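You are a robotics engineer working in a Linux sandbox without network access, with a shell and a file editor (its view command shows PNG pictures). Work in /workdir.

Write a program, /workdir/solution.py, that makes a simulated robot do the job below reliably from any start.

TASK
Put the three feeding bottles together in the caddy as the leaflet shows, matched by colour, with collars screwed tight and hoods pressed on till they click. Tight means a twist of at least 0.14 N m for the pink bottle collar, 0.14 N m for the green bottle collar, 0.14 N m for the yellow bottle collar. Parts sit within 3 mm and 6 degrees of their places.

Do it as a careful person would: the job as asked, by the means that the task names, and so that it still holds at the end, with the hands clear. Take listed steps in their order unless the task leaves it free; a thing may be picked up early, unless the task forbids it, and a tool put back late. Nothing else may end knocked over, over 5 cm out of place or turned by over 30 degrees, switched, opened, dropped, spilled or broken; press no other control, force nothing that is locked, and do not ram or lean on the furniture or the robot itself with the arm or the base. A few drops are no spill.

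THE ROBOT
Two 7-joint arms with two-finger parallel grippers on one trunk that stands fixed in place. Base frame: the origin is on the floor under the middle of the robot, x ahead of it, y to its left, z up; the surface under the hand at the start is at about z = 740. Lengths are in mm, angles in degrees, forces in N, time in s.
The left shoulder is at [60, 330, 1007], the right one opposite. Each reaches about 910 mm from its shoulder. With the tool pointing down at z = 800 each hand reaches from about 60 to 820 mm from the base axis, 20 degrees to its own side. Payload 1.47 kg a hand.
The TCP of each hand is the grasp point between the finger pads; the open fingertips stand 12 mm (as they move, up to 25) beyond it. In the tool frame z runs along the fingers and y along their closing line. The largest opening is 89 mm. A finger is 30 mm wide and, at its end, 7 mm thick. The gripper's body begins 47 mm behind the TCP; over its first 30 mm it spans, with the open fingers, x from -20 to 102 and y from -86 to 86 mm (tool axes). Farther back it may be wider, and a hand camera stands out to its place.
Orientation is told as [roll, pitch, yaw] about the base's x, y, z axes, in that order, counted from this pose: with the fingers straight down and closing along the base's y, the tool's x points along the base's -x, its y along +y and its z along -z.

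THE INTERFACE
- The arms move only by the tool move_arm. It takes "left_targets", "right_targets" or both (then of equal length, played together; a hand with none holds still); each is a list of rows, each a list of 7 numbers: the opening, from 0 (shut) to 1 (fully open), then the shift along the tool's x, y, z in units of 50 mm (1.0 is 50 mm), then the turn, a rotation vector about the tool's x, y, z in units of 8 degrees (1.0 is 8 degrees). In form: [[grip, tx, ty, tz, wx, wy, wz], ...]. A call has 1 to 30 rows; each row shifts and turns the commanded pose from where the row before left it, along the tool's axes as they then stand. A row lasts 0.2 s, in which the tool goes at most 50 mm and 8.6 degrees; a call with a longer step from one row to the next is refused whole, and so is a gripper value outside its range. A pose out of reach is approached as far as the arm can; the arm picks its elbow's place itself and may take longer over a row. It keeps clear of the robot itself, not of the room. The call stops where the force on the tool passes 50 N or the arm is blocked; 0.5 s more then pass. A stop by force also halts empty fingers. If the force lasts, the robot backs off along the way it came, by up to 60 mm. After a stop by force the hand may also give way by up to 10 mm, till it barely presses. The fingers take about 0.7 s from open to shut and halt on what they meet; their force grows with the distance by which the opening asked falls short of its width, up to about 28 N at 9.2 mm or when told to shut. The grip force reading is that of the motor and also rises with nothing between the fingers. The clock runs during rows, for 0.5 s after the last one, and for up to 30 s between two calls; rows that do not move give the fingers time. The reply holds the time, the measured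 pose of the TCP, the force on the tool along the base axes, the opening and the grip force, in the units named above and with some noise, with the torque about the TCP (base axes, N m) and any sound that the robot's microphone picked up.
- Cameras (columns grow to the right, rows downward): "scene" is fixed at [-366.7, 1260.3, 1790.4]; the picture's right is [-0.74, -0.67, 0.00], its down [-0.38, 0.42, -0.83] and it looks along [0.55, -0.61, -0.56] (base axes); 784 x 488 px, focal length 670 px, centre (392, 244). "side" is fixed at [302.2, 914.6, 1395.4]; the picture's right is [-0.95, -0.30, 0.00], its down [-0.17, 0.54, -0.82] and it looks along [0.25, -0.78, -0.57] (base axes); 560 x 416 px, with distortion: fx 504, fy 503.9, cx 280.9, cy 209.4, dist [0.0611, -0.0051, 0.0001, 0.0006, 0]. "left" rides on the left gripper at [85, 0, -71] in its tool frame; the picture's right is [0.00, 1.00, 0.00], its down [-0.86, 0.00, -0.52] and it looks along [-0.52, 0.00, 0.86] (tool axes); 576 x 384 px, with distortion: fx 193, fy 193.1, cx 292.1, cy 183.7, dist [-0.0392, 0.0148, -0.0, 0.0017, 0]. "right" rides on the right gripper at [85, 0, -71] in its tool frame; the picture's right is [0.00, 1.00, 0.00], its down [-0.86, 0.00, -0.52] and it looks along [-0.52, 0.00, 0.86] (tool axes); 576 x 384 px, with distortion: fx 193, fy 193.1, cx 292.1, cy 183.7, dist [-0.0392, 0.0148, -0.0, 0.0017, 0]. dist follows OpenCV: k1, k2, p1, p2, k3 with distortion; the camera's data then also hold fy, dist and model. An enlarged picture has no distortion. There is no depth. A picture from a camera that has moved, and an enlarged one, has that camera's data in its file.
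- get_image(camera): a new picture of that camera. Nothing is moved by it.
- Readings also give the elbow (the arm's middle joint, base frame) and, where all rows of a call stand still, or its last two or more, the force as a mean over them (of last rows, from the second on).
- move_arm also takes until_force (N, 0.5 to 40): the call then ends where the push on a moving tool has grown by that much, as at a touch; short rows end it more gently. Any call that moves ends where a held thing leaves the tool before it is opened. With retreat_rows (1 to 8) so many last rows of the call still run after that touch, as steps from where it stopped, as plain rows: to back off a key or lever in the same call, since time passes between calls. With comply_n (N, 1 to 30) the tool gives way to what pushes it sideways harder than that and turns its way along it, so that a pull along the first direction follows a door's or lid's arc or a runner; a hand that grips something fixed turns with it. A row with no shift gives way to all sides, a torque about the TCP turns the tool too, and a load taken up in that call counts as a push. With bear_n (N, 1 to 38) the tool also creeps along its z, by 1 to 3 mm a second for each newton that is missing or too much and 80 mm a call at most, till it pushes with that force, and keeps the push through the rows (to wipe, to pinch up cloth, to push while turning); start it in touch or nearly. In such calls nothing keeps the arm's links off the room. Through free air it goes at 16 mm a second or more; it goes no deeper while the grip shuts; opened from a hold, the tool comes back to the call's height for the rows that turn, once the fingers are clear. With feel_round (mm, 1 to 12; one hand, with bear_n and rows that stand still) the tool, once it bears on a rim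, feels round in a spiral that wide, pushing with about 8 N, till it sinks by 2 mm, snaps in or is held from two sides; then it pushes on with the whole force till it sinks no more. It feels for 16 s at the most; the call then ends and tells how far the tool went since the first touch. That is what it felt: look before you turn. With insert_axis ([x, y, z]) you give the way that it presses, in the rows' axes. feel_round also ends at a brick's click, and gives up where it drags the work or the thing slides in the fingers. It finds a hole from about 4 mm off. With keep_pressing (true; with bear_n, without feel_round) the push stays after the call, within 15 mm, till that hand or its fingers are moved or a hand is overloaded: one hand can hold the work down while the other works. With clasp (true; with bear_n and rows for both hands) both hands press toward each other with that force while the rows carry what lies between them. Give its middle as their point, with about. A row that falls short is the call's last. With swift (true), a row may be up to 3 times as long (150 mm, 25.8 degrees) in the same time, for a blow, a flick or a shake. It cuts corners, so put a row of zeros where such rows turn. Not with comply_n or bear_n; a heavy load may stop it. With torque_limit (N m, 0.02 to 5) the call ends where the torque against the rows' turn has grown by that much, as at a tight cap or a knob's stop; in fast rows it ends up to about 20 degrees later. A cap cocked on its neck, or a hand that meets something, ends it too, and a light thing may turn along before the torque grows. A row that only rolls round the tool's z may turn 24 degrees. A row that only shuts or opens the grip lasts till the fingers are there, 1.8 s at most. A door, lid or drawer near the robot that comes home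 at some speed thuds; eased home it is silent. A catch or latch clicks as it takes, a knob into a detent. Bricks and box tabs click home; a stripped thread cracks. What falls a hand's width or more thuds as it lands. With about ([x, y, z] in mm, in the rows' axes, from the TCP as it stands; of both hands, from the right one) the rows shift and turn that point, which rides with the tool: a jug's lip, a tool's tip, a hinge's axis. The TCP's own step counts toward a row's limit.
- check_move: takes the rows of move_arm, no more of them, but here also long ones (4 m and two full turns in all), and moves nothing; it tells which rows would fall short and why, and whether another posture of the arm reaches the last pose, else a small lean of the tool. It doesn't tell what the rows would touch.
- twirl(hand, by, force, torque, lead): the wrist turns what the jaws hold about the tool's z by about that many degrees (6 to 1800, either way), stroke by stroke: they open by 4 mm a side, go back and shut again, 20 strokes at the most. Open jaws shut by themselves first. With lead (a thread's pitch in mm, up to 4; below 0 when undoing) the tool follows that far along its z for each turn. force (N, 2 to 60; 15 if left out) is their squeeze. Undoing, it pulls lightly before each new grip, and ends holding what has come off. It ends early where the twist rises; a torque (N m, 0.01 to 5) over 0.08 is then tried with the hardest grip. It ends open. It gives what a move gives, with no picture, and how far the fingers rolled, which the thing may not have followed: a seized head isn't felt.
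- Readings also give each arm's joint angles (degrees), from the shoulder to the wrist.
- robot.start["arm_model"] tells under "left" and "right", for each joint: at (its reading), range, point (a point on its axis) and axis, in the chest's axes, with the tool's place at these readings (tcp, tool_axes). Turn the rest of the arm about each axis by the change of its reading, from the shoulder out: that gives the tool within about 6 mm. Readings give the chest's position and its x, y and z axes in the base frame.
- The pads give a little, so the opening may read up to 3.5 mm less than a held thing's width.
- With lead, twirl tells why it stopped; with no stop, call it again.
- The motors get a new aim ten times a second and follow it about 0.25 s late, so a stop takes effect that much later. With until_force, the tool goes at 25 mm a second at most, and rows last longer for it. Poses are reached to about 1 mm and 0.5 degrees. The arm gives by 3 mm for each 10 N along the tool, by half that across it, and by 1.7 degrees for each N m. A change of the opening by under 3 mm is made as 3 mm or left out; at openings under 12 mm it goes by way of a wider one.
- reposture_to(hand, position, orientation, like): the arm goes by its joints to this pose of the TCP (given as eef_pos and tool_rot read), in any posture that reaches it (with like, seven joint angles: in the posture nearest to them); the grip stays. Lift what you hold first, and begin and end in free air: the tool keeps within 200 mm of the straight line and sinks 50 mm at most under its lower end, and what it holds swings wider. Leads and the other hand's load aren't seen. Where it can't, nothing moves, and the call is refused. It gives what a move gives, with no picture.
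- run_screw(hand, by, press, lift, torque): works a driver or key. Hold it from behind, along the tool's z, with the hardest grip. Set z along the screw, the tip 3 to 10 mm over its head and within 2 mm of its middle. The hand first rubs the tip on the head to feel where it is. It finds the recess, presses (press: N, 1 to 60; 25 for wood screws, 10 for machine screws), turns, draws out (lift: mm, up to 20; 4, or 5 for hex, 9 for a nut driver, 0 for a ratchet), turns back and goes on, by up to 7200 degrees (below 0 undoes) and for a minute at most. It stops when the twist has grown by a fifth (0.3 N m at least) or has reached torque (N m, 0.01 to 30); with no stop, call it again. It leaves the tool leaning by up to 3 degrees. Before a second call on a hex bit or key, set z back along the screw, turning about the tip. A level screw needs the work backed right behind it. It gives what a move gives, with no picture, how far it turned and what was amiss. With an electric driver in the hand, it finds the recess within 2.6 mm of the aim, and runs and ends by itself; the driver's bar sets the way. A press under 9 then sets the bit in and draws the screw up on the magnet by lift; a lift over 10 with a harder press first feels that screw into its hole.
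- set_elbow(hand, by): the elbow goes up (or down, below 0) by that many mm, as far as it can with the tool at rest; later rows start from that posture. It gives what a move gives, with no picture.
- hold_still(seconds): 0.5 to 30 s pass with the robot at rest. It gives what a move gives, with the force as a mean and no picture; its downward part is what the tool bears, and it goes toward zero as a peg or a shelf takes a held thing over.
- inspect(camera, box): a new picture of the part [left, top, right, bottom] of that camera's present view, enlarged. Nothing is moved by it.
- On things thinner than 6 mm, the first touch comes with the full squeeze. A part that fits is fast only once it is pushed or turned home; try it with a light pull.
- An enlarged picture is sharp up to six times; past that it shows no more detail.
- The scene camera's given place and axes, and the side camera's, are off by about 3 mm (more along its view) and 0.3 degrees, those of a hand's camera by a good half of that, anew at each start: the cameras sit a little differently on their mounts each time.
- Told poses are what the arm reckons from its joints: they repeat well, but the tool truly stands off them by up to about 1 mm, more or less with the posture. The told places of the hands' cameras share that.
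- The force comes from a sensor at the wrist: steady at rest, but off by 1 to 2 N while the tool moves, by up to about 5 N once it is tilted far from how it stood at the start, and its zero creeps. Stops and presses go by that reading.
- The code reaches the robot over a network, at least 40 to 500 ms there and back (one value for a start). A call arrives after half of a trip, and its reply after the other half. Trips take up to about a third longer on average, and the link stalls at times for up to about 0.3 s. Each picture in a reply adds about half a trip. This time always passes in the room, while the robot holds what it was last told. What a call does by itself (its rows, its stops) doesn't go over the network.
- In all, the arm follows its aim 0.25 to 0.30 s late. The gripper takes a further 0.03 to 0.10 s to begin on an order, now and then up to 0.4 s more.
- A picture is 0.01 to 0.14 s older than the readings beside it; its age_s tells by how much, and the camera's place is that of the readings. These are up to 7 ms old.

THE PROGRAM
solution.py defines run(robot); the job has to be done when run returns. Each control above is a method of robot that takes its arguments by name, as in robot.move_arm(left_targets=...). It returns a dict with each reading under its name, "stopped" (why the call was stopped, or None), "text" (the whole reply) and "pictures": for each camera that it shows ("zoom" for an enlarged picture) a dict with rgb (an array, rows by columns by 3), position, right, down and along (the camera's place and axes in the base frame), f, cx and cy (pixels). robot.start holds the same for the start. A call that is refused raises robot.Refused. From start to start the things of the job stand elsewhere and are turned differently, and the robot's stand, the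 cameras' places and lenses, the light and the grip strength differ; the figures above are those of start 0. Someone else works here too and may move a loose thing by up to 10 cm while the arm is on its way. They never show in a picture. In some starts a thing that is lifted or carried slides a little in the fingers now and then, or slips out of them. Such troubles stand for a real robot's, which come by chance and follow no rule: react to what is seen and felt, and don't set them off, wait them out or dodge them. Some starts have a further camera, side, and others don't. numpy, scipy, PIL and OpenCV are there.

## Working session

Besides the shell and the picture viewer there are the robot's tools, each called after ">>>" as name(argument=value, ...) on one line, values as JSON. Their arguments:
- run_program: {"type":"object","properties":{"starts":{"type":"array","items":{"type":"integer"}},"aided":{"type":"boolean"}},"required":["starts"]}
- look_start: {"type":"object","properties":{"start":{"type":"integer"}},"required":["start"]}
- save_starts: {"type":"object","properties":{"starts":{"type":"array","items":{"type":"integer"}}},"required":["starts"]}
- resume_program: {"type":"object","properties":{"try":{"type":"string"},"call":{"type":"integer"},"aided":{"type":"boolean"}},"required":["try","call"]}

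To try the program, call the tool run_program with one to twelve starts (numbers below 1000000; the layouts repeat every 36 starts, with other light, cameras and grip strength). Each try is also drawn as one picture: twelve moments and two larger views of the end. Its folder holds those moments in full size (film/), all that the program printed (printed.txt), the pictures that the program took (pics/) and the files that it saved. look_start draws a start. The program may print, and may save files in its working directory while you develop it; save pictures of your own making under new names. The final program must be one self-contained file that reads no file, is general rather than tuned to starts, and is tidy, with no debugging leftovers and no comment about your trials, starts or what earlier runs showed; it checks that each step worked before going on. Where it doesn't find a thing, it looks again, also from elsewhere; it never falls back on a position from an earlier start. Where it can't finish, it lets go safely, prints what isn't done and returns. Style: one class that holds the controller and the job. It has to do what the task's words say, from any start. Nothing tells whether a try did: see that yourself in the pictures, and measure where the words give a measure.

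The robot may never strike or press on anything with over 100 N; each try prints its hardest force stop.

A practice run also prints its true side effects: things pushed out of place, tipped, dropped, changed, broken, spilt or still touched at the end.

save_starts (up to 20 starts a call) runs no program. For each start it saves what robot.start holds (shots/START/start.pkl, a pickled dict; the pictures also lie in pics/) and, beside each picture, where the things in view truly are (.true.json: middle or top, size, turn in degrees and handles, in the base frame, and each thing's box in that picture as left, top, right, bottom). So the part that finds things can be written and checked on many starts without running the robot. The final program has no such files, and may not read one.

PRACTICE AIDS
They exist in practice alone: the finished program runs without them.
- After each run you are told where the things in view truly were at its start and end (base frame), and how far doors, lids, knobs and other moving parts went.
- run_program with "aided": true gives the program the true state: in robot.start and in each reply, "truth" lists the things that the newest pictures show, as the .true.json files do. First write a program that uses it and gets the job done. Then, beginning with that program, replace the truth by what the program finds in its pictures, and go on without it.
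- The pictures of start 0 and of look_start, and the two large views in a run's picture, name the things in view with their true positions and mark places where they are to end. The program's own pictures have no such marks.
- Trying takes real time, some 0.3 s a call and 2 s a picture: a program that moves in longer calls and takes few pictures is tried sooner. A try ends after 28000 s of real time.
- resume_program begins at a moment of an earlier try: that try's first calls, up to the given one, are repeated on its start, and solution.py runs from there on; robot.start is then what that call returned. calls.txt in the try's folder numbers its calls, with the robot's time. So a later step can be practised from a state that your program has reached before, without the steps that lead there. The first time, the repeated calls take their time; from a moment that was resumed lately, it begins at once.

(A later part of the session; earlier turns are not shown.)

```bash
cd /workdir && sed -n 1,420p dev/p3_job.py
```

```text
# ---------------------------------------------------------------- arms
# A pose is [x, y, z, lean towards x, lean towards y, heading]. The heading is that of the tool's x, where
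# the camera sits; it is never wrapped, so that the wrist is not wound past its stop.

SIDES = {"left": 1, "right": -1}
SHOULDERS = {hand: np.array([60.0, side * 330, 1007]) for hand, side in SIDES.items()}
PARKED = {hand: np.array([380.0, side * 500, 1070, 30, 0, 0]) for hand, side in SIDES.items()}
PARKED_JOINTS = [5, -52, -31, 145, -17, 54, -14]
WIDE_OPEN = 89.0
CAMERA_PLACE = np.array([84.4, 0, -70.5])
CAMERA_AXES = np.array([[0, 1, 0], [-0.856, 0, -0.517], [-0.517, 0, 0.856]])
GIVE_DOWN, GIVE_SIDEWAYS = 0.77, 0.25  # mm by which the arm yields to a newton
TILTS = (0, 8, 15, 22, 26, 30, 34, 38, 42, 46, 50, 55, 64, 73, 82, 90, 100, 110, 120, 135, 150, 165, 180)
NO_WAY = 1000.0

# How far up a part the fingertips stay, its width there (give or take the slack), the openings that hold it and
# free it, and how far the tool can be tilted against its axis. A rough grip takes a lying part from any side.
Grip = functools.partial(Record, slack=4, shut=0, tilt=180, rough=False)
GRIPS = {
    "bottle": Grip(low=65, width=54, free=74, tilt=110),
    "tube": Grip(low=55.5, width=18, free=44, tilt=100),
    "teat": Grip(low=5.5, width=25, slack=7, shut=21, free=48, tilt=120),
    "collar": Grip(low=2, width=50.6, free=70),
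    "hood": Grip(low=9, width=49.5, shut=46, free=70),
}
STEM_GRIP = Grip(low=6, width=8, free=34)  # for a tube that rests on its knob
SCREW_GRIP = Grip(low=14, width=44.5, free=62)
PRESS_GRIP = Grip(low=50, width=0, free=0)
PUSH_GRIP = Grip(low=5, width=0, free=0)
# The slants at which a part may be let go on the table, each with its cost: up to 50 it falls upright.
SLANTS = {"bottle": {0: 0, 90: 35}, "tube": {0: 0, 73: 5}, "teat": {0: 0, 20: 2, 42: 5, 109: 60},
          "collar": {0: 0, 25: 2, 50: 6, 90: 60}, "hood": {0: 0, 12: 2, 25: 6, 90: 60}}
# The height of each part's foot once it is set in, and how far above that it is lined up.
SEATS = {"bottle": TABLE + 6, "tube": TABLE + 77, "teat": TABLE + 129.5, "collar": TABLE + 121, "hood": TABLE + 129}
LEAD_IN = {"bottle": 46, "tube": 16, "teat": 24, "collar": 20, "hood": 18}
# A part that comes to a stop less far above its seat than this has gone in.
CAUGHT = {"bottle": 20, "tube": 3, "teat": 12, "collar": 4, "hood": 3.5}
THREAD_PITCH, THREAD_TURN = 3.0, 720.0
TIGHT = 0.26  # N m, with a margin over the 0.14 asked for
PATIENCE = 14  # fresh starts in a row that get no further


def axes_of(pose):
    lean = Rotation.from_rotvec([pose[4], -pose[3], 0], degrees=True)
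    return (lean * Rotation.from_euler("z", pose[5], degrees=True)).as_matrix() * [1, -1, -1]


def pose_from(position, frame, near):
    """The pose of a tool frame, with the heading that lies nearest to the given one."""
    heading = bearing(frame_of(-frame[:, 2]).T @ frame[:, 0])
    lean = direction(90, bearing(frame[:, 2]))[:2] * tilt_of(-frame[:, 2])
    return np.array([*position, *lean, near + (heading - near + 180) % 360 - 180])


def shifted(pose, shift):
    return pose + np.append(shift, [0, 0, 0])


def close_to(pose, goal, within=3.0):
    return np.linalg.norm((pose - goal)[:3]) < within and np.abs(axes_of(pose) - axes_of(goal)).max() < 0.03


def path_of(start, poses, step=45.0, turn=8.0, drop=18.0):
    """The way through some poses in short steps, shortest downwards; a pose that is repeated is a short rest."""
    path = [start]
    for pose in poses:
        change = pose - path[-1]
        turning = np.hypot(*change[3:5]) + abs(change[5])
        count = max(np.linalg.norm(change[:3]) / step, turning / turn, -change[2] / drop, 1)
        path += list(np.linspace(path[-1], pose, int(np.ceil(count - 1e-6)) + 1)[1:])
    return path


def rows_of(path, opening):
    frames = [axes_of(pose) for pose in path]
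    return np.array([[opening / WIDE_OPEN, *(a.T @ (q - p)[:3] / 50), *(Rotation.from_matrix(a.T @ b).as_rotvec(degrees=True) / 8)]
                     for p, q, a, b in zip(path, path[1:], frames, frames[1:])]).tolist()


def fingertip(opening):
    """How far the fingertips stand beyond the TCP."""
    return np.sqrt(55 ** 2 - (opening / 2 - 9) ** 2) - 29.6


def grip_pose(hand, thing, grip, roll, tilt):
    """The pose that takes a thing from this side (roll), with the tool tilted against the thing's axis."""
    if grip.rough:
        thing = Record(foot=outline_middle(thing, roll) + UP * max(0, middle(thing)[2] - TABLE - 22), turn=np.eye(3))
    axis, across, tip = thing.turn[:, 2], thing.turn @ direction(90, roll), fingertip(grip.width)
    sin, cos = np.sin(np.radians(tilt)), np.cos(np.radians(tilt))
    x, z = across * cos + axis * sin, across * sin - axis * cos
    frame = np.column_stack([x, np.cross(z, x), z])
    aside = np.clip(28 * sin, -7, 7) * (1 if axis[2] > -0.6 else -1)  # a tilted finger holds near its lower corner
    pad = thing.foot + axis * (grip.low + (15 - abs(aside)) * abs(sin) + 8 * abs(cos))
    position = pad - frame @ [-aside, 0, tip - 8]
    position[2] += np.clip(TABLE + 1.5 - (position[2] + tip * z[2] - 15 * abs(x[2])), 0, 7)
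    return pose_from(position, frame, bearing(thing.foot - SHOULDERS[hand]))


@functools.lru_cache(None)
def hand_balls(width, free):
    """Balls (x, y, z, radius) that fill the hand as it shuts from one opening to the other."""
    balls, tip = [], fingertip(width)
    for side, x in itertools.product((-1, 1), (-11.5, -4, 4, 11.5)):
        balls += [(x, side * (o / 2 + 4.5), tip - z, 3.8) for o in (width, free) for z in (3.8, 11, 18)]
        balls += [(x * 0.7, side * (free / 2 + 8), tip - z, 7.5) for z in (28, 38, 48)]
    for side, x, k in itertools.product((-1, 1), (-8, 8), (0, 0.5, 1)):
        balls.append((x, side * ((1 - k) * (free / 2 + 14) + k * (52 + 0.36 * free)), (1 - k) * (tip - 58) - k * 54, 13))
    balls += [(x, y, z, 24) for x in (-15, 15) for y in (-34, 0, 34) for z in (-70, -100, -135)]
    balls += [(x, y, -70, 26) for x in (50, 82) for y in (-10, 10)]
    balls += [(0, 0, z, 50) for z in (-175, -210, -245)]
    return np.array(balls, float)


def wrist_of(hand, pose):
    along = axes_of(pose)[:, 2]
    outward = unit((pose[:3] - SHOULDERS[hand]) * [1, 1, 0])
    outward = outward * max(-along[2], 0.05) + UP * (along @ outward)
    return pose[:3] - 247 * along - 76 * unit(outward - along * (outward @ along))


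def stretch(hand, pose):
    """How far the wrist is from the shoulder; the arm spans 140 to 648."""
    return np.linalg.norm(wrist_of(hand, pose) - SHOULDERS[hand])


def arm_balls(hand, pose, grip):
    """Balls that fill hand, wrist and forearm in the base frame."""
    balls = hand_balls(grip.width, grip.free)
    wrist = wrist_of(hand, pose)
    forearm = wrist + np.outer((0, 60, 120, 180), unit(SHOULDERS[hand] + UP * 60 - wrist))
    return np.vstack([balls[:, :3] @ axes_of(pose).T + pose[:3], forearm]), np.append(balls[:, 3], [56] * 4)


def raised(hand, pose, ceiling, load):
    """The pose raised till the hand and its load are above the ceiling."""
    centres, radii = arm_balls(hand, pose, PRESS_GRIP)
    lowest = min((centres[:-3, 2] - radii[:-3]).min(), points_of(load)[:, 2].min() if load else np.inf)
    return shifted(pose, UP * max(0.0, ceiling - lowest))


def posts_of(thing):
    """Upright posts (x, y, radius, top) that cover a thing."""
    axis, posts = thing.turn[:, 2], []
    for z0, r0, z1, r1, _ in PROFILES[thing.kind]:
        for k in np.linspace(0, 1, 2 + int((z1 - z0) * np.hypot(*axis[:2]) / 10)):
            centre, radius = thing.foot + axis * (z0 + k * (z1 - z0)), r0 + k * (r1 - r0)
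            posts.append((*centre[:2], radius, centre[2] + radius * np.hypot(*axis[:2])))
    return posts


def clearance(centres, radii, blocks, posts=()):
    posts = np.array([*posts, (0, 0, 0, 0)])
    sideways = np.maximum(cdist(centres[:, :2], posts[:, :2]) - posts[:, 2], 0)
    gaps = np.hypot(sideways, np.maximum(centres[:, 2:] - posts[:, 3], 0)).min(1)
    for solid in blocks:
        gaps = np.minimum(gaps, (centres @ solid.planes[:, :3].T + solid.planes[:, 3]).max(1))
    return (gaps - radii).min()


def grip_cost(hand, thing, grip, roll, tilt, around, lifting=True):
    """How awkward it is to hold a thing like this: leaning, twisted, far, near or cramped."""
    pose = grip_pose(hand, thing, grip, roll, tilt)
    outward = bearing(pose[:3] - SHOULDERS[hand])
    twist, lean = abs(pose[5] - outward), np.hypot(*pose[3:5])
    if twist > 155 or lean > 85 or stretch(hand, pose) > 636:
        return NO_WAY
    spans = stretch(hand, pose), stretch(hand, raised(hand, pose, around.ceiling, thing if lifting else None))
    centres, radii = arm_balls(hand, pose, grip)
    if max(spans) > 638 or min(spans) < 185 or (centres[:, 2] - radii * np.where(radii > 8, 1.3, 1)).min() < TABLE + 0.5:
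        return NO_WAY
    if clearance(centres, radii, around.blocks, around.posts) < 1:
        return NO_WAY
    gap = clearance(centres, radii * np.where(radii > 20, 1.2, 1), around.blocks, around.posts)
    askew = abs((bearing(pose[3:5]) - outward + 180) % 360 - 180)
    rolled = abs(axes_of(pose)[2, 1])
    return (0.25 * lean + 1.2 * max(0, lean - 55) + 0.003 * lean * askew + 40 * rolled
            + 0.03 * twist + 0.3 * max(0, twist - 120)
            + 0.15 * max(0, max(spans) - 600) + 0.1 * max(0, 280 - min(spans))
            + 0.5 * max(0, 14 - gap) ** 2)


def roll_costs(hand, thing, grip, tilt, around, lifting=True):
    """The cost of each side from which a hand can come to a thing."""
    first = bearing(thing.foot - SHOULDERS[hand]) if upright(thing) else bearing(thing.turn[2])
    return {roll: grip_cost(hand, thing, grip, roll, tilt, around, lifting) for roll in first + np.arange(-180, 180, 15)}


def best_grips(thing, grip, tilts, around):
    """The best cost and roll for each hand and tilt with which a part can be held."""
    grips = {(hand, tilt): min((cost, roll) for roll, cost in roll_costs(hand, thing, grip, tilt, around).items())
             for hand, tilt in itertools.product(SIDES, tilts)}
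    return {hold: best for hold, best in grips.items() if best[0] < NO_WAY}


def sliding_cost(hand, thing, grip, roll, tilt, around, shift):
    """The worst cost of a hold along a straight way over the table."""
    worst = 0.0
    for k in (0, 0.15, 0.4, 0.7, 1):
        if worst < NO_WAY:
            there = altered(thing, foot=thing.foot + k * np.array(shift))
            worst = max(worst, grip_cost(hand, there, grip, roll, tilt, around))
    return worst


def cheapest(costs, count):
    return sorted(costs.items(), key=lambda item: item[1])[:count]


def spot_cost(spot, around):
    """How cramped or outlying a place on the table is."""
    room = clearance(np.array([[*spot[:2], TABLE + 5]]), 0, around.blocks, around.posts)
    inside = -(around.area @ [*spot[:2], 1]).max()
    return 0.2 * max(0, 110 - room) + 2 * max(0, 55 - room) + 0.25 * max(0, 60 - inside) + 0.02 * abs(spot[0] - 540)


def free_spots(around):
    """Some roomy places on the table, well apart, each with its cost."""
    grid = np.array(list(itertools.product(range(380, 760, 30), range(-540, 541, 30), [TABLE])))
    spots = []
    for spot in sorted(grid, key=lambda spot: spot_cost(spot, around)):
        if len(spots) < 6 and all(np.linalg.norm(spot - other) > 80 for other, _ in spots):
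            spots.append((spot, spot_cost(spot, around)))
    return spots


def free_shifts(part, around):
    """The straight ways along which a part can slide over the table, each with its cost."""
    points, shifts = points_of(part)[::7], {}
    for heading, length in itertools.product(range(0, 360, 10), (70, 130, 190)):
        shift = direction(90, heading) * length
        swept = np.vstack([points + shift * k for k in (0.15, 0.4, 0.7, 1)])
        if clearance(swept, 0, around.blocks, around.posts) > -5:
            shifts[tuple(shift)] = 3 * spot_cost(middle(part) + shift, around) + 0.05 * length
    return shifts


def name_of(kind, colour):
    return f"the {colour} bottle" if kind == "bottle" else f"the {kind} of the {colour} bottle"


class BottleJob:
    """The controller and the job. A step that goes wrong raises RuntimeError and is then begun anew."""

    def __init__(self, robot):
        self.robot = robot
        self.reply = robot.start
        self.pose = {}  # where each hand has been told to be
        for hand, side in SIDES.items():
            outward = bearing(self.reply[hand + "_eef_pos"] - SHOULDERS[hand])
            self.pose[hand] = self.measured(hand, outward + side * self.reply[hand + "_joint angles"][6])
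        self.opening = dict.fromkeys(SIDES, WIDE_OPEN)
        self.white, self.mount, self.lens = {}, {}, {}
        self.things, self.fixtures, self.area = [], [], None
        self.held = None
        self.clicked = False
        self.turned = dict.fromkeys(COLOURS, 0.0)
        self.tries = collections.Counter()
        self.done = set()

    # ------------------------------------------------------------ moving

    def measured(self, hand, heading=None):
        frame = Rotation.from_euler("xyz", self.reply[hand + "_tool_rot"], degrees=True).as_matrix() * [-1, 1, -1]
        return pose_from(self.reply[hand + "_eef_pos"], frame, self.pose[hand][5] if heading is None else heading)

    def load(self, hand, pose):
        """The part in a hand as it would be with the hand at this pose."""
        if not (self.held and self.held.hand == hand):
            return None
        frame = axes_of(pose)
        return altered(self.held.part, foot=pose[:3] + frame @ self.held.foot, turn=frame @ self.held.turn)

    def listen(self, reply):
        self.clicked |= any(line.startswith("heard") and ("snap" in line or "click" in line)
                            for line in reply["text"].splitlines())
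        return reply

    def move(self, hand, *poses, **guard):
        """Moves through the poses. With a guard it tells whether that ended the move."""
        path = path_of(self.pose[hand], poses, step=8.0 if "until_force" in guard else 45.0)
        for k in range(0, len(path) - 1, 30):
            leg = path[k:k + 31]
            self.reply = self.listen(self.robot.move_arm(**{hand + "_targets": rows_of(leg, self.opening[hand])}, **guard))
            stopped, now = self.reply["stopped"], self.measured(hand, leg[len(leg) // 2][5])
            short = "out of reach" in self.reply["text"] and not close_to(now, leg[-1])
            self.pose[hand] = now if stopped or short else leg[-1].copy()
            if stopped and "left the tool" in stopped:
                note_lost(self)
                self.held = None
                raise RuntimeError("a part has slipped out of the fingers")
            load = self.load(hand, now)
            if load:
                self.held.part.foot, self.held.part.turn = load.foot, load.turn
            if stopped and "asked" not in stopped:
                raise RuntimeError(f"the {hand} arm has been stopped ({stopped})")
            if stopped:
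                if "until_force" in guard:
                    self.pose[hand][3:] = leg[-1][3:]
                return True
            if short:
                break
        return False

    def settle(self, hand):
        """In free air: takes the hand's measured pose as the one that it has been told."""
        self.pose[hand] = self.measured(hand)

    def nudge(self, hand, shift):
        goal = shifted(self.pose[hand], shift)
        self.move(hand, goal, goal)

    def lower(self, hand, by, force):
        """Goes down till something is touched, and tells whether it was."""
        return self.move(hand, shifted(self.pose[hand], -UP * by), until_force=force)

    def fingers(self, hand, opening):
        """Opens or shuts the fingers, and gives the opening that they come to."""
        self.opening[hand] = opening
        self.move(hand, self.pose[hand])
        return self.reply[hand + "_opening"]

    def force(self, hand, zero=np.zeros(3)):
        """The force on the tool, less a reading in free air that is given in the tool's axes."""
        return self.reply[hand + "_force"] - axes_of(self.measured(hand)) @ zero

    def free_force(self, hand):
        self.move(hand, *[self.pose[hand]] * 3)
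        return self.force(hand) @ axes_of(self.measured(hand))

    def ceiling(self):
        """The height above which a hand and its load pass over everything."""
        standing = [t for t in self.things if not (self.held and t is self.held.part)]
        return max([TABLE + 121] + [post[3] for t in standing for post in posts_of(t)]) + 28

    def above(self, hand, pose):
        return raised(hand, pose, self.ceiling(), self.load(hand, pose))

    def room_at(self, hand, pose):
        """How far a hand and its load are from the rack and the leaflet."""
        load = self.load(hand, pose)
        room = clearance(*arm_balls(hand, pose, SCREW_GRIP), self.fixtures)
        return min(room, clearance(points_of(load), 0, self.fixtures)) if load else room

    def rise(self, hand):
        high = self.above(hand, self.pose[hand])
        if high[2] > self.pose[hand][2] + 2:
            self.move(hand, high)
        self.settle(hand)

    def route(self, hand, goal):
        """A way above everything to a pose, drawn back towards the robot if the leaflet is near it."""
        start = self.pose[hand]
        enough = min(25, self.room_at(hand, start) - 3, self.room_at(hand, goal) - 3)
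        for limit in (1200, 800, 720, 640, 560):
            turns = [np.append(limit, pose[1:]) for pose in (start, goal) if pose[0] > limit]
            path = [self.above(hand, pose) for pose in path_of(start, turns + [goal], 42, 7.5)[1:]]
            if min(self.room_at(hand, pose) for pose in path) > enough:
                break
        return path

    def travel(self, hand, pose):
        """Goes up, and over to above this pose, with the other arm out of the way."""
        if pose is not PARKED[hand]:
            self.make_way_for(hand)
        self.rise(hand)
        goal = self.above(hand, pose)
        for _ in range(3):
            self.move(hand, *self.route(hand, goal), goal)
            self.settle(hand)
            if close_to(self.pose[hand], goal, 10):
                return
        raise RuntimeError(f"the {hand} arm does not get there")

    def make_way_for(self, hand):
        for other in SIDES:
            if other != hand and not self.parked(other):
                self.park(other)

    def parked(self, hand):
        return np.linalg.norm(self.pose[hand] - PARKED[hand]) < 15

    def park(self, hand):
        self.travel(hand, PARKED[hand])
        if np.abs(np.subtract(self.reply[hand + "_joint angles"], PARKED_JOINTS)).max() > 25:
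            note("reposture", hand, np.array(self.reply[hand + "_joint angles"]))
            with contextlib.suppress(self.robot.Refused):
                self.reply = self.robot.reposture_to(hand=hand, position=list(self.reply[hand + "_eef_pos"]),
                                                     orientation=list(self.reply[hand + "_tool_rot"]), like=PARKED_JOINTS)
                self.pose[hand] = self.measured(hand)
            note("   now", np.array(self.reply[hand + "_joint angles"]), self.pose[hand])

    # ------------------------------------------------------------ looking

    def picture(self, hand, box=(0, 0, 576, 384)):
        return self.listen(self.robot.inspect(camera=hand, box=[int(v) for v in box]))["pictures"]["zoom"]

    def foresee(self, hand, pose):
        """A blank view from where a hand's camera would be."""
        frame = axes_of(pose)
        right, down, along = CAMERA_AXES @ frame.T
        blank = dict(self.lens[hand], rgb=np.ones((384, 576, 3)), position=pose[:3] + frame @ CAMERA_PLACE,
                     right=right, down=down, along=along)
        return new_view(blank, np.ones(3), np.zeros(3))

    def look(self, hand, *things):
        """A view from a hand's camera, enlarged round the things if any are given."""
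        box = (0, 0, 576, 384)
        if things:
            pixels = project(self.foresee(hand, self.pose[hand]), np.vstack([points_of(t) for t in things]))
            low, high = pixels.min(0) - 16, pixels.max(0) + 16
            half = np.clip(((high - low) / [6, 4]).max(), 20, 96) * np.array([3, 2])
            centre = np.clip((low + high) / 2, half, [576, 384] - half)
            box = (*(centre - half), *(centre + half))
        return new_view(self.picture(hand, box), self.white[hand], self.mount[hand])

    def blocks(self):
        rings = [t.foot for t in self.things if t.kind == "ring"]
```

```bash
cd /workdir && sed -n 420,720p dev/p3_job.py
```

```text
        rings = [t.foot for t in self.things if t.kind == "ring"]
        caddy = [block(np.mean(rings, 0), bearing(rings[2] - rings[0]), box_corners(272, 82, CADDY_TOP))] if rings else []
        return self.fixtures + caddy

    def in_slot(self, kind, slot):
        return next((t for t in self.things if t.kind == kind and t.slot == slot), None)

    def top_of(self, slot):
        return next(filter(None, (self.in_slot(kind, slot) for kind in (*STEPS[::-1], "ring"))))

    def slot_under(self, thing):
        return next((t.slot for t in self.things if t.kind == "ring" and apart(t, thing) < 36), None)

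    def seated(self, kind, slot):
        """A part as it is to sit in a slot."""
        under = self.in_slot("bottle", slot) or self.in_slot("ring", slot)
        part = new_thing(kind, PART_COLOURS.get(kind, slot), under.foot)
        part.foot[2] = SEATS[kind]
        return part

    def showing(self):
        """The things that are not covered by a part set on them."""
        covers = {"tube": "teat", "teat": "hood"}
        return [t for t in self.things if not (t.slot and self.in_slot(covers.get(t.kind), t.slot))]

    def refit(self, views, thing, ways=SLIDES):
        """The thing where the views put it, how well it suits them there, and how much of it should show."""
        others, blocks = [t for t in self.showing() if t is not thing], self.blocks()
        shown = likeness(windows(views, thing, 8, others, blocks), thing)[1]
        for margin in (14, 6) if shown > 40 else ():
            thing = fit(windows(views, thing, margin, others, blocks), thing, ways, margin / 5)
        return thing, likeness(windows(views, thing, 8, others, blocks), thing)[0], shown

    def sighting(self, views, thing, ways=SLIDES, within=12):
        """The thing where the views put it (where it was, if too little shows), or None if it is not near there."""
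        seen, score, shown = self.refit(views, thing, ways)
        note_fit(seen, score, shown, thing)
        if shown < 150:
            return thing
        return seen if score > 0.4 and apart(seen, thing) < within else None

    def adopt(self, thing, seen):
        """Takes over where a thing has been seen; what shares its hole goes along."""
        for other in self.things:
            if thing.slot and other.slot == thing.slot:
                other.foot = np.append(seen.foot[:2], other.foot[2])
        thing.foot, thing.turn = seen.foot, seen.turn

    def confirm(self, views, thing, ways=SLIDES, within=12):
        seen = self.sighting(views, thing, ways, within)
        if not seen:
            raise RuntimeError(f"a {thing.kind} is not where it was")
        self.adopt(thing, seen)

    def unseat(self, part, trouble):
        """A part that fails a check counts as loose again, so that it is looked for and set in anew."""
        slot, part.slot = part.slot, None
        self.done.discard((part.kind, slot))
        raise RuntimeError(f"{name_of(part.kind, slot)} {trouble}")

    def vantage(self, hand, pose, target):
        """The pose above or near this one from which the camera sees most of a target."""
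        pose = self.above(hand, pose)
        best = -1, pose
        for back in (0, -40, 60, -100, 120, -170, 170):
            there = shifted(pose, -direction(90, pose[5]) * back)
            if best[0] < 350 * (1 + bool(self.held)) and 185 < stretch(hand, there) < 638 and self.room_at(hand, there) > 20:
                others = [self.load(hand, there) if self.held and t is self.held.part else t for t in self.showing()]
                shown = likeness(windows([self.foresee(hand, there)], target, 6, others, self.blocks()), target)[1]
                best = (shown, there) if shown > 1.25 * best[0] else best
        return best[1]

    def calibrate(self, hand, pictures):
        self.white[hand] = table_colour(pictures)
        self.lens[hand] = {key: pictures[0][key] for key in ("f", "cx", "cy")}
        view = new_view(self.picture(hand, (166, 150, 418, 318)), self.white[hand], np.zeros(3))
        now = self.measured(hand)
        self.mount[hand] = mount_offset(view, now[:3], axes_of(now))
        note("mount", hand, self.mount[hand])

    def overview(self):
        """Views of the table from eight places, which differ a little from one time to the next."""
        aside = direction(90, 137 * self.tries["overview"]) * [25, 45, 0] * bool(self.tries["overview"])
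        self.tries["overview"] += 1
        for hand in sorted(SIDES, key=self.parked):
            self.opening[hand] = WIDE_OPEN
            self.park(hand)
        views = []
        for hand, side in SIDES.items():
            pictures = []
            for x, y in ((400, 430), (400, 130), (620, 130), (620, 430)):
                self.move(hand, shifted(np.array([x, side * y, 1070, 33, 0, 0]), aside))
                pictures.append(self.picture(hand))
            if hand not in self.mount:
                self.calibrate(hand, pictures)
            views += [new_view(picture, self.white[hand], self.mount[hand]) for picture in pictures]
            note_pictures(hand, pictures)
            self.park(hand)
        return views

    def follow_caddy(self, views):
        """Finds the caddy, unless it is seen to stand where it stood."""
        if self.things and sum(bool(self.sighting(views, self.top_of(slot))) for slot in COLOURS) >= 2:
            return
        rings = find_rings(views)
        if not rings:
            raise RuntimeError("the caddy is not in sight")
        self.things = self.things or rings
        for ring in rings:
            self.adopt(self.in_slot("ring", ring.slot), ring)

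    def survey(self):
        """Finds the caddy and the loose parts, and checks what has been put into the caddy."""
        views = self.overview()
        self.fixtures = max(self.fixtures, find_fixtures(views), key=len)
        self.things = [t for t in self.things if t.slot]
        self.follow_caddy(views)
        missing = {slot: [kind for kind in STEPS if not self.in_slot(kind, slot)] for slot in COLOURS}
        wanted = [(kind, PART_COLOURS.get(kind, slot)) for slot in COLOURS for kind in missing[slot]]
        hints = [self.seated(kinds[0], slot) for slot, kinds in missing.items() if kinds]
        self.things += search(views, wanted, hints, self.showing(), self.blocks())
        note_survey(self, wanted)
        if self.area is None:
            self.area = ConvexHull([t.foot[:2] for t in self.things], qhull_options="QJ").equations
        for top in map(self.top_of, COLOURS):
            seen = self.sighting(views, top)
            if seen and apart(seen, top) > 3:
                self.adopt(top, seen)
            if not seen and top.kind != "ring":
                self.unseat(top, "is no longer in its place")

    def rests_as_thought(self, view, part):
        """Checks at close range how a part rests, and takes over what is found."""
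        if part.reviewed:
            return True
        part.reviewed = True
        score = self.refit([view], part, ways_of(part))[1]
        other_score, other = best_rest([view], part, [t for t in self.showing() if t is not part], self.blocks())
        note_review(part, score, other_score, other)
        if upright(part) and max(score, other_score) < 0.62:
            raise RuntimeError(f"a {part.kind} is not where it seemed to be")
        if other_score < max(score + 0.025, 0.75) or other.turn[:, 2] @ part.turn[:, 2] > 0.94:
            return True
        self.adopt(part, other)
        return False

    def check_neighbours(self, hand, part):
        view = self.look(hand)
        for thing in self.things:
            if not thing.slot and 0 < apart(thing, part) < 200:
                _, score, shown = self.refit([view], thing)
                if score < 0.25 and shown > 400:
                    raise RuntimeError(f"a {thing.kind} is no longer where it was")

    # ------------------------------------------------------------ planning

    def surroundings(self, thing):
        """What a hand has to keep clear of while it works on this thing."""
        slot = self.slot_under(thing)
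        others = [t for t in self.things if t is not thing and t.kind != "ring" and not (slot and self.slot_under(t) == slot)]
        return Record(posts=[post for t in others for post in posts_of(t)], blocks=self.blocks(),
                      ceiling=self.ceiling(), area=self.area)

    def picks(self, part, grip, signs=(1, -1)):
        tilts = {sign * tilt for tilt in TILTS for sign in signs if tilt <= grip.tilt}
        return best_grips(part, grip, tilts, self.surroundings(part))

    def new_plan(self, part, goal, slot, grip, hold, pick, put):
        """A way to bring a part to a goal. What has been tried before costs more, so that tries differ."""
        return Record(part=part, goal=goal, slot=slot, grip=grip, hand=hold[0], tilt=hold[1],
                      pick_roll=pick[1], put_roll=put[1], cost=pick[0] + put[0] + 5 * self.tries[part.kind, slot, hold] ** 3)

    def plans_to_seat(self, parts, slots):
        """Plans that bring one of the parts straight to its slot and leave a way for the others."""
        kind, plans = parts[0].kind, {}
        grip, steepest = GRIPS[kind], 95 if kind in ("bottle", "tube") else 15
        picks = [self.picks(part, grip, (1,) if upright(part) else (1, -1)) if tilt_of(part.turn[:, 2]) < steepest else {}
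                 for part in parts]
        tilts = {tilt for holds in picks for _, tilt in holds if abs(tilt) < 85}
        for slot in slots:
            goal = self.seated(kind, slot)
            puts = best_grips(goal, grip, tilts, self.surroundings(goal))
            in_the_way = [t for t in self.things if not t.slot and self.slot_under(t) == slot]
            for k, part in enumerate(parts):
                if part.colour == goal.colour and all(t is part for t in in_the_way):
                    plans[k, slot] = [self.new_plan(part, goal, slot, grip, hold, pick, puts[hold])
                                      for hold, pick in picks[k].items() if hold in puts]
        matchings = ([plans[pair] for pair in zip(order, slots) if plans.get(pair)]
                     for order in itertools.permutations(range(len(COLOURS)), len(slots)))
        return sum(min(matchings, key=lambda m: sum(min(plan.cost for plan in pair) - NO_WAY for pair in m)), [])

    def plans_to_table(self, part):
        """Plans that set a part down on a free spot, upright if it can be done, to be taken anew from there."""
        around, slants, plans = self.surroundings(part), SLANTS[part.kind], []
        grip = STEM_GRIP if part.kind == "tube" and tilt_of(part.turn[:, 2]) > 100 else GRIPS[part.kind]
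        spots = free_spots(around)
        for (hand, tilt), pick in cheapest(self.picks(part, grip), 18):
            options = []
            for (spot, extra), slant, turn in itertools.product(spots, slants, range(0, 360, 45)):
                heading = bearing(spot - SHOULDERS[hand]) + turn
                goal = new_thing(part.kind, part.colour, spot, slant, heading)
                goal.foot[:2] += (spot - middle(goal))[:2]
                extra += (30 + slants[slant]) * (1 + self.tries["detour", part.kind] / 2)
                if slant > 60:  # a lying part is best taken from across the arm, and is to lie otherwise than now
                    extra += 15 * abs(direction(90, turn)[0]) + 25 * (goal.turn[:, 2] @ part.turn[:, 2] > 0.8)
                for roll in (heading, heading + 180):
                    put = grip_cost(hand, goal, grip, roll, tilt, around) + extra, roll
                    options.append(self.new_plan(part, goal, None, grip, (hand, tilt), pick, put))
            plans.append(min(options, key=lambda plan: plan.cost))
        return plans

    def plans_to_drag(self, part):
        """Plans that draw a lying part out of a cramped place, in a grip too poor to carry it."""
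        if part.kind == "bottle" or not 60 < tilt_of(part.turn[:, 2]) < 140 or points_of(part)[:, 2].min() > TABLE + 5:
            return []
        around, plans = self.surroundings(part), []
        grip = Grip(low=4, width=GRIPS[part.kind].width, slack=WIDE_OPEN, shut=max(GRIPS[part.kind].shut - 4, 0),
                    free=86, tilt=55, rough=True)
        room = min(clearance(points_of(part), 0, around.blocks, around.posts), 80)
        for (hold, pick), (shift, extra) in itertools.product(cheapest(self.picks(part, grip), 10),
                                                              cheapest(free_shifts(part, around), 20)):
            extra += (100 + 2 * room) * (1 + self.tries["detour", part.kind] / 2)
            put = sliding_cost(hold[0], part, grip, pick[1], hold[1], around, shift) + extra, pick[1]
            plans.append(self.new_plan(part, altered(part, foot=part.foot + shift), None, grip, hold, (0, pick[1]), put))
        return plans

    def plans_to_push(self, part):
        """Plans that push a part out of a cramped place with the shut fingers; these stand in for the part."""
        around, plans = self.surroundings(part), []
        for (shift, extra), aside in itertools.product(free_shifts(part, around).items(), (0, -6, 6, -11, 11)):
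            heading = bearing(shift)
            way, centre = direction(90, heading), outline_middle(part, heading)
            foot = centre + way * (((points_of(part) - centre) @ way).min() - 14) + direction(90, heading + 90) * aside
            start, goal = (altered(part, foot=place, turn=np.eye(3)) for place in (foot, foot + shift))
            for hold, roll in itertools.product(itertools.product(SIDES, (0, 12, -12, 25, -25, 40, -40)),
                                                (heading + 90, heading - 90)):
                pick = sliding_cost(hold[0], start, PUSH_GRIP, roll, hold[1], around, shift), roll
                plans.append(self.new_plan(start, goal, None, PUSH_GRIP, hold, pick, (extra + 2 * abs(aside), roll)))
        return plans

    def plans(self, kind, slots):
        """Lists of plans, the most direct first; the last ones clear the way to a part or to a slot."""
        loose = [t for t in self.things if not t.slot]
        parts = [t for t in loose if t.kind == kind]
        if parts:
            detours = [self.plans_to_table(t) + self.plans_to_drag(t) for t in parts if not upright(t)]
            yield self.plans_to_seat(parts, slots) + sum(detours, [])
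            yield from map(self.plans_to_table, filter(upright, parts))
            for thing in loose:
                if thing.kind != kind and (self.slot_under(thing) or min(apart(thing, t) for t in parts) < 110):
                    yield self.plans_to_table(thing)
            yield from map(self.plans_to_push, parts)

    def choose(self, kind, slots):
        for plans in self.plans(kind, slots):
            for plan in sorted(plans, key=lambda plan: plan.cost)[:25]:
                if plan.cost < NO_WAY and self.within_reach(plan):
                    self.tries[plan.part.kind, plan.slot, (plan.hand, plan.tilt)] += 1
                    self.tries["detour", plan.part.kind] += not plan.slot
                    return plan
        raise RuntimeError(f"no {kind} is in sight and within reach")

    def pick_pose(self, plan):
        return grip_pose(plan.hand, plan.part, plan.grip, plan.pick_roll, plan.tilt)

    def put_pose(self, plan):
        return grip_pose(plan.hand, plan.goal, plan.grip, plan.put_roll, plan.tilt)

    def within_reach(self, plan):
        """Asks the robot whether the arm can follow the whole way."""
        hand, pick, put = plan.hand, self.pick_pose(plan), self.put_pose(plan)
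        self.make_way_for(hand)
        over_pick, over_put = raised(hand, pick, self.ceiling(), plan.part), raised(hand, put, self.ceiling(), plan.goal)
        rows = rows_of(path_of(self.pose[hand], [over_pick, pick, over_pick, over_put, put], 150, 45, 150), WIDE_OPEN)
        verdict = self.robot.check_move(**{hand + "_targets": rows[:30]})["text"]
        note_check(plan, verdict)
        return "fall short" not in verdict

    # ------------------------------------------------------------ handling

    def pick(self, plan):
        """Grips a part, and tells whether it did: one that rests otherwise than thought needs a new plan."""
        hand, part, grip = plan.hand, plan.part, plan.grip
        self.opening[hand] = grip.free
        self.travel(hand, self.vantage(hand, self.pick_pose(plan), part))
        view = self.look(hand, part)
        if not self.rests_as_thought(view, part):
            return False
        self.confirm([view], part, ways_of(part), within=20)
        self.check_neighbours(hand, part)
        goal = self.pick_pose(plan)
        height = max(post[3] for post in posts_of(part)) + 35 - goal[2]
        self.move(hand, shifted(goal, UP * (self.pose[hand][2] - goal[2])), shifted(goal, UP * height))
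        if self.lower(hand, height, 6) and self.pose[hand][2] > goal[2] + 4:
            raise RuntimeError(f"the fingers have met something beside a {part.kind}")
        self.settle(hand)
        self.confirm([self.look(hand, part)] + [view] * (not upright(part)), part, within=8)
        off = (self.pick_pose(plan) - self.pose[hand])[:3]
        if np.linalg.norm(off) > 1.2:
            self.nudge(hand, off)
        width = self.fingers(hand, grip.shut)
```

```bash
cd /workdir && sed -n 720,1002p dev/p3_job.py
```

```text
        width = self.fingers(hand, grip.shut)
        note("width", width, self.reply[hand + "_grasp_force"], off)
        if abs(width - grip.width) > grip.slack:
            raise RuntimeError(f"the fingers have not got the {part.kind}")
        now = self.measured(hand)
        frame, centred = axes_of(now), [1, grip.rough, 1]
        self.held = Record(hand=hand, part=part, grip=grip, foot=frame.T @ (part.foot - now[:3]) * centred,
                           turn=frame_of(unit(frame.T @ part.turn[:, 2] * centred)),
                           origin=self.pose[hand].copy(), stood=upright(part), tries=0)
        return True

    def check_load(self, view, any_way=False):
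        """Checks that the part is in the fingers; tells whether it has slid down (or any way), and follows that."""
        held, part = self.held, self.held.part
        now = self.measured(held.hand)
        frame = axes_of(now)
        ways = [[*frame[:, 0], 0, 0, 0], [*frame[:, 2], 0, 0, 0], [0, 0, 0, *frame[:, 1] * 2]] if any_way else SHIFTS[2:]
        before = likeness(windows([view], part, 8), part)[0]
        seen, score, shown = self.refit([view], part, ways)
        note_held(self, seen, before, score, shown)
        if abs(self.reply[held.hand + "_opening"] - held.grip.width) > held.grip.slack or (shown > 300 and score < 0.3):
            raise RuntimeError(f"the {part.kind} is no longer right in the fingers")
        moved = score > before + 0.14 if any_way else part.foot[2] - seen.foot[2] > 3 + np.hypot(*now[3:5]) / 10
        if shown < 200 or score < 0.5 or not moved:
            return False
        if seen.turn[:, 2] @ part.turn[:, 2] < 0.85:
            raise RuntimeError(f"the {part.kind} has swung round in the fingers")
        held.foot, held.turn = frame.T @ (seen.foot - now[:3]), frame.T @ seen.turn
        part.foot, part.turn = seen.foot, seen.turn
        return True

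    def release(self):
        hand, grip = self.held.hand, self.held.grip
        self.held = None
        self.fingers(hand, grip.free)
        self.rise(hand)

    def put_down(self, pose):
        """Sets the held part on the table with the hand at about this pose, or in the end just where it is."""
        hand = self.held.hand
        self.held.tries += 1
        if self.held.tries < 3:
            self.travel(hand, pose)
        if not self.lower(hand, self.pose[hand][2] - pose[2] - 20, 7):
            self.lower(hand, 30, 3)
        self.release()

    def drag(self, plan):
        self.move(plan.hand, shifted(self.put_pose(plan), UP * 2), until_force=8)
        self.release()

    def push(self, plan):
        hand, start = plan.hand, self.pick_pose(plan)
        self.opening[hand] = 0
        self.travel(hand, start)
        if not self.lower(hand, self.pose[hand][2] - start[2], 5):
            self.move(hand, self.put_pose(plan), until_force=8)
        self.rise(hand)

    def line_up(self, hand, foot):
        """Brings the held part upright, and its foot to a place."""
        part, pose = self.held.part, self.pose[hand]
        if tilt_of(part.turn[:, 2]) > 1.5:
            pose = pose_from(pose[:3], frame_of(part.turn[:, 2]).T @ axes_of(pose), pose[5])
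        self.move(hand, shifted(pose, (foot - self.load(hand, pose).foot) * [1, 1, 0]))
        if part.foot[2] > foot[2] + 8 and self.lower(hand, part.foot[2] - foot[2], 7):
            raise RuntimeError(f"the {part.kind} has met something on its way down")
        for _ in range(3):
            if np.linalg.norm(foot - part.foot) > 0.5:
                self.nudge(hand, foot - part.foot)
        if np.linalg.norm(foot - part.foot) > 3:
            raise RuntimeError(f"the {hand} arm does not get there")

    def feel_in(self, hand, seat):
        """Lowers the held part onto its seat, and tells whether it went in. On a rim it is tried to each side.

        The height of a part that was lying is not known as well: if it gets no deeper anywhere, it is in."""
        part, heights = self.held.part, []
        circles = [direction(90, a) * r for r, n in ((1.5, 6), (3.0, 10)) for a in np.arange(0, 360, 360 / n)]
        for offset in (np.zeros(3), *circles, np.zeros(3)):
            if heights:
                self.nudge(hand, UP * 2)
                self.nudge(hand, (seat + offset - part.foot) * [1, 1, 0])
            if not self.lower(hand, part.foot[2] - seat[2] + 14, 4):
                return False
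            heights.append(part.foot[2] - seat[2])
            note("touch", part.foot - seat, self.reply[hand + "_force"])
            if heights[-1] < CAUGHT[part.kind] or heights[-1] < min(heights[0] - 3.5, 12):
                return True
        return not self.held.stood and heights[-1] < 12

    def place(self, plan):
        hand, part, slot, kind = plan.hand, plan.part, plan.slot, plan.part.kind
        target = self.in_slot({"bottle": "ring", "teat": "tube", "hood": "collar"}.get(kind, "bottle"), slot)
        self.travel(hand, self.vantage(hand, self.put_pose(plan), target))
        view = self.look(hand, target, part)
        self.check_load(view, any_way=not self.held.stood)
        self.confirm([view], target)
        seat = np.append(target.foot[:2], SEATS[kind])
        self.clicked = False
        self.line_up(hand, seat + UP * LEAD_IN[kind])
        if self.check_load(self.look(hand, part)):
            self.line_up(hand, seat + UP * LEAD_IN[kind])
        if not self.feel_in(hand, seat):
            self.tries["refused", slot] += 1
            if kind in ("teat", "collar") and self.tries["refused", slot] % 2 == 0:
                self.unseat(self.top_of(slot), "seems to sit askew")
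            raise RuntimeError(f"{name_of(kind, slot)} does not go in")
        self.release()
        part.foot, part.turn, part.slot = seat, np.eye(3), slot
        if kind == "tube":  # its stem and plug are now inside the bottle
            part.points, part.coloured = part.points[2:], part.coloured[2:]
        if not self.sighting([self.look(hand, part)], part, within=4):
            self.unseat(part, "does not sit right")

    def work_pose(self, thing, grip, span=0):
        """The hand, tilt and range of rolls (high to low) with which to work on a thing in the caddy."""
        around, options = self.surroundings(thing), []
        for hand, tilt in itertools.product(SIDES, TILTS[:10]):
            costs = roll_costs(hand, thing, grip, tilt, around, False)
            best = min(costs, key=costs.get)
            runs = (list(run) for _, run in itertools.groupby(sorted(costs), lambda roll: costs[roll] < costs[best] + 14))
            run = next(run for run in runs if best in run) if span else [best]
            cost = (costs[best] + 0.5 * max(0, span - np.ptp(run)) + NO_WAY * (np.ptp(run) < span / 5)
                    + 3 * self.parked(hand) + 5 * self.tries[grip.low, thing.slot, hand, tilt])
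            options.append((cost, hand, tilt, run[-1], run[0]))
        cost, hand, tilt, first, last = min(options)
        if cost >= NO_WAY:
            raise RuntimeError(f"{name_of(thing.kind, thing.slot)} is out of reach")
        self.tries[grip.low, thing.slot, hand, tilt] += 1
        return hand, tilt, first, last

    def go_to_work(self, hand, thing, pose):
        """Goes above a thing in the caddy and measures its place from there."""
        self.opening[hand] = SCREW_GRIP.free
        self.travel(hand, pose)
        self.confirm([self.look(hand, thing)], thing)

    def bear_down(self, hand, push, zero):
        """Presses straight down with a force, giving way to what pushes sideways."""
        for _ in range(5):
            force = self.force(hand, zero)
            if abs(force[2] - push) < 3 and np.hypot(*force[:2]) < 5:
                return
            self.nudge(hand, np.append(force[:2] * GIVE_SIDEWAYS, max((force[2] - push) * GIVE_DOWN, -14)))
        if self.force(hand, zero)[2] < push - 6:
            raise RuntimeError("the fingers slide off the work")

    def stroke(self, hand, collar, tilt, last):
        """Turns a collar as far as the arm goes, and tells whether it has got tight.

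        The push keeps the bottle from turning along. The twist has to be reached twice in a row."""
        slot, zero, stops = collar.slot, self.free_force(hand), 0
        if abs(self.fingers(hand, 0) - SCREW_GRIP.width) > 3:
            if not self.turned[slot]:
                self.unseat(collar, "does not sit right")
            raise RuntimeError(f"the fingers have not got {name_of('collar', slot)}")
        while self.pose[hand][5] > last + 2 and stops < 2:
            firm = stops or self.turned[slot] > THREAD_TURN - 60
            self.bear_down(hand, (28 if self.turned[slot] < THREAD_TURN + 150 else 36) if firm else 14, zero)
            roll = self.pose[hand][5]
            give = (self.pose[hand] - grip_pose(hand, collar, SCREW_GRIP, roll, tilt))[:3]
            angles = np.minimum(np.arange(1, 12) * (3 if firm else 7), roll - last)
            if not firm:
                angles = np.minimum(angles, THREAD_TURN - 55 - self.turned[slot])
            stopped = self.move(hand, *[shifted(grip_pose(hand, collar, SCREW_GRIP, roll - angle, tilt), give - UP * THREAD_PITCH * angle / 360)
                                        for angle in np.unique(angles)], torque_limit=TIGHT)
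            stops = stops + 1 if stopped else 0
            self.turned[slot] += roll - self.pose[hand][5]
            collar.foot[2] = SEATS["collar"] - THREAD_PITCH * min(self.turned[slot], THREAD_TURN) / 360
            note("   turn", self.turned[slot], stopped, self.force(hand, zero), give, self.measured(hand)[2] - grip_pose(hand, collar, SCREW_GRIP, self.pose[hand][5], tilt)[2])
        self.move(hand, grip_pose(hand, collar, SCREW_GRIP, self.pose[hand][5], tilt))
        self.fingers(hand, SCREW_GRIP.free)
        return stops == 2

    def screw(self, slot):
        collar = self.in_slot("collar", slot)
        hand, tilt, first, last = self.work_pose(collar, SCREW_GRIP, span=120)
        note("screw", hand, tilt, first, last)

        def at(roll):
            return grip_pose(hand, collar, SCREW_GRIP, roll, tilt)

        self.go_to_work(hand, collar, at((first + last) / 2))
        self.move(hand, shifted(at((first + last) / 2), UP * 25))
        self.lower(hand, 24, 6)
        while self.turned[slot] < 2 * THREAD_TURN:
            roll = self.pose[hand][5]
            self.move(hand, *map(at, np.linspace(roll, first, 2 + int(abs(first - roll) / 7.5))), at(first))
            self.settle(hand)
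            self.move(hand, at(first))
            if self.stroke(hand, collar, tilt, last):
                return self.rise(hand)
        self.turned[slot] = 0.0
        self.unseat(collar, "does not get tight")

    def press(self, slot):
        """Presses a hood with the shut fingertips till it clicks."""
        hood = self.in_slot("hood", slot)
        hand, tilt, roll, _ = self.work_pose(hood, PRESS_GRIP)
        self.go_to_work(hand, hood, grip_pose(hand, hood, PRESS_GRIP, roll, tilt))
        self.fingers(hand, 0)
        rest = shifted(grip_pose(hand, hood, PRESS_GRIP, roll, tilt), UP * 12)
        self.move(hand, rest)
        zero = self.free_force(hand)
        self.lower(hand, 22, 4)
        note("hood top", hand, tilt, self.measured(hand)[:3] - rest[:3] + UP * 12, self.clicked)
        for _ in range(16):
            force = self.force(hand, zero)
            note("   press", force, self.measured(hand)[:3] - rest[:3] + UP * 12, self.clicked)
            if self.clicked or force[2] > 42:
                break
            self.nudge(hand, np.append(force[:2] * GIVE_SIDEWAYS, -min(5.0, (45 - force[2]) * GIVE_DOWN)))
        self.move(hand, rest)
        self.rise(hand)
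        if not self.clicked:
            self.unseat(hood, "does not click")
        hood.foot[2] -= 1

    def recover(self):
        """After a setback: puts back what a hand still holds, and takes the hands up."""
        if self.held:
            self.put_down(self.held.origin)
        for hand in SIDES:
            if self.opening[hand] < 40:
                self.fingers(hand, 70)
            self.rise(hand)

    # ------------------------------------------------------------ the job

    def undone(self):
        return [(kind, slot) for kind in STEPS for slot in COLOURS if (kind, slot) not in self.done]

    def work(self):
        """Goes through the leaflet's steps, till all is done or a part has been set down to be taken anew."""
        while self.undone():
            kind = self.undone()[0][0]
            slots = [slot for step, slot in self.undone() if step == kind]
            slot = next((slot for slot in slots if self.in_slot(kind, slot)), None)
            if not slot:
                plan = self.choose(kind, slots)
                note_plan(self, plan)
                if plan.grip is PUSH_GRIP:
                    return self.push(plan)
                if not self.pick(plan):
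                    continue
                if plan.grip.rough:
                    return self.drag(plan)
                if not plan.slot:
                    return self.put_down(self.put_pose(plan))
                self.place(plan)
                slot = plan.slot
            if kind == "collar":
                self.screw(slot)
            if kind == "hood":
                self.press(slot)
            self.done.add((kind, slot))

    def run(self):
        setbacks = most_done = 0
        while setbacks < PATIENCE:
            try:
                self.recover()
                self.survey()
                if not self.undone():
                    break
                self.work()
            except (RuntimeError, self.robot.Refused) as setback:
                print("Setback:", setback)
            setbacks = 0 if len(self.done) > most_done else setbacks + 1
            most_done = max(most_done, len(self.done))
        try:
            self.recover()
            for hand in sorted(SIDES, key=self.parked):
                self.park(hand)
        except (RuntimeError, self.robot.Refused) as setback:
            print("The hands are not clear:", setback)
        left = [name_of(*step) for step in self.undone()]
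        print("Not done: " + ", ".join(left) if left else "All three bottles are put together.")


def run(robot):
    BottleJob(robot).run()
```

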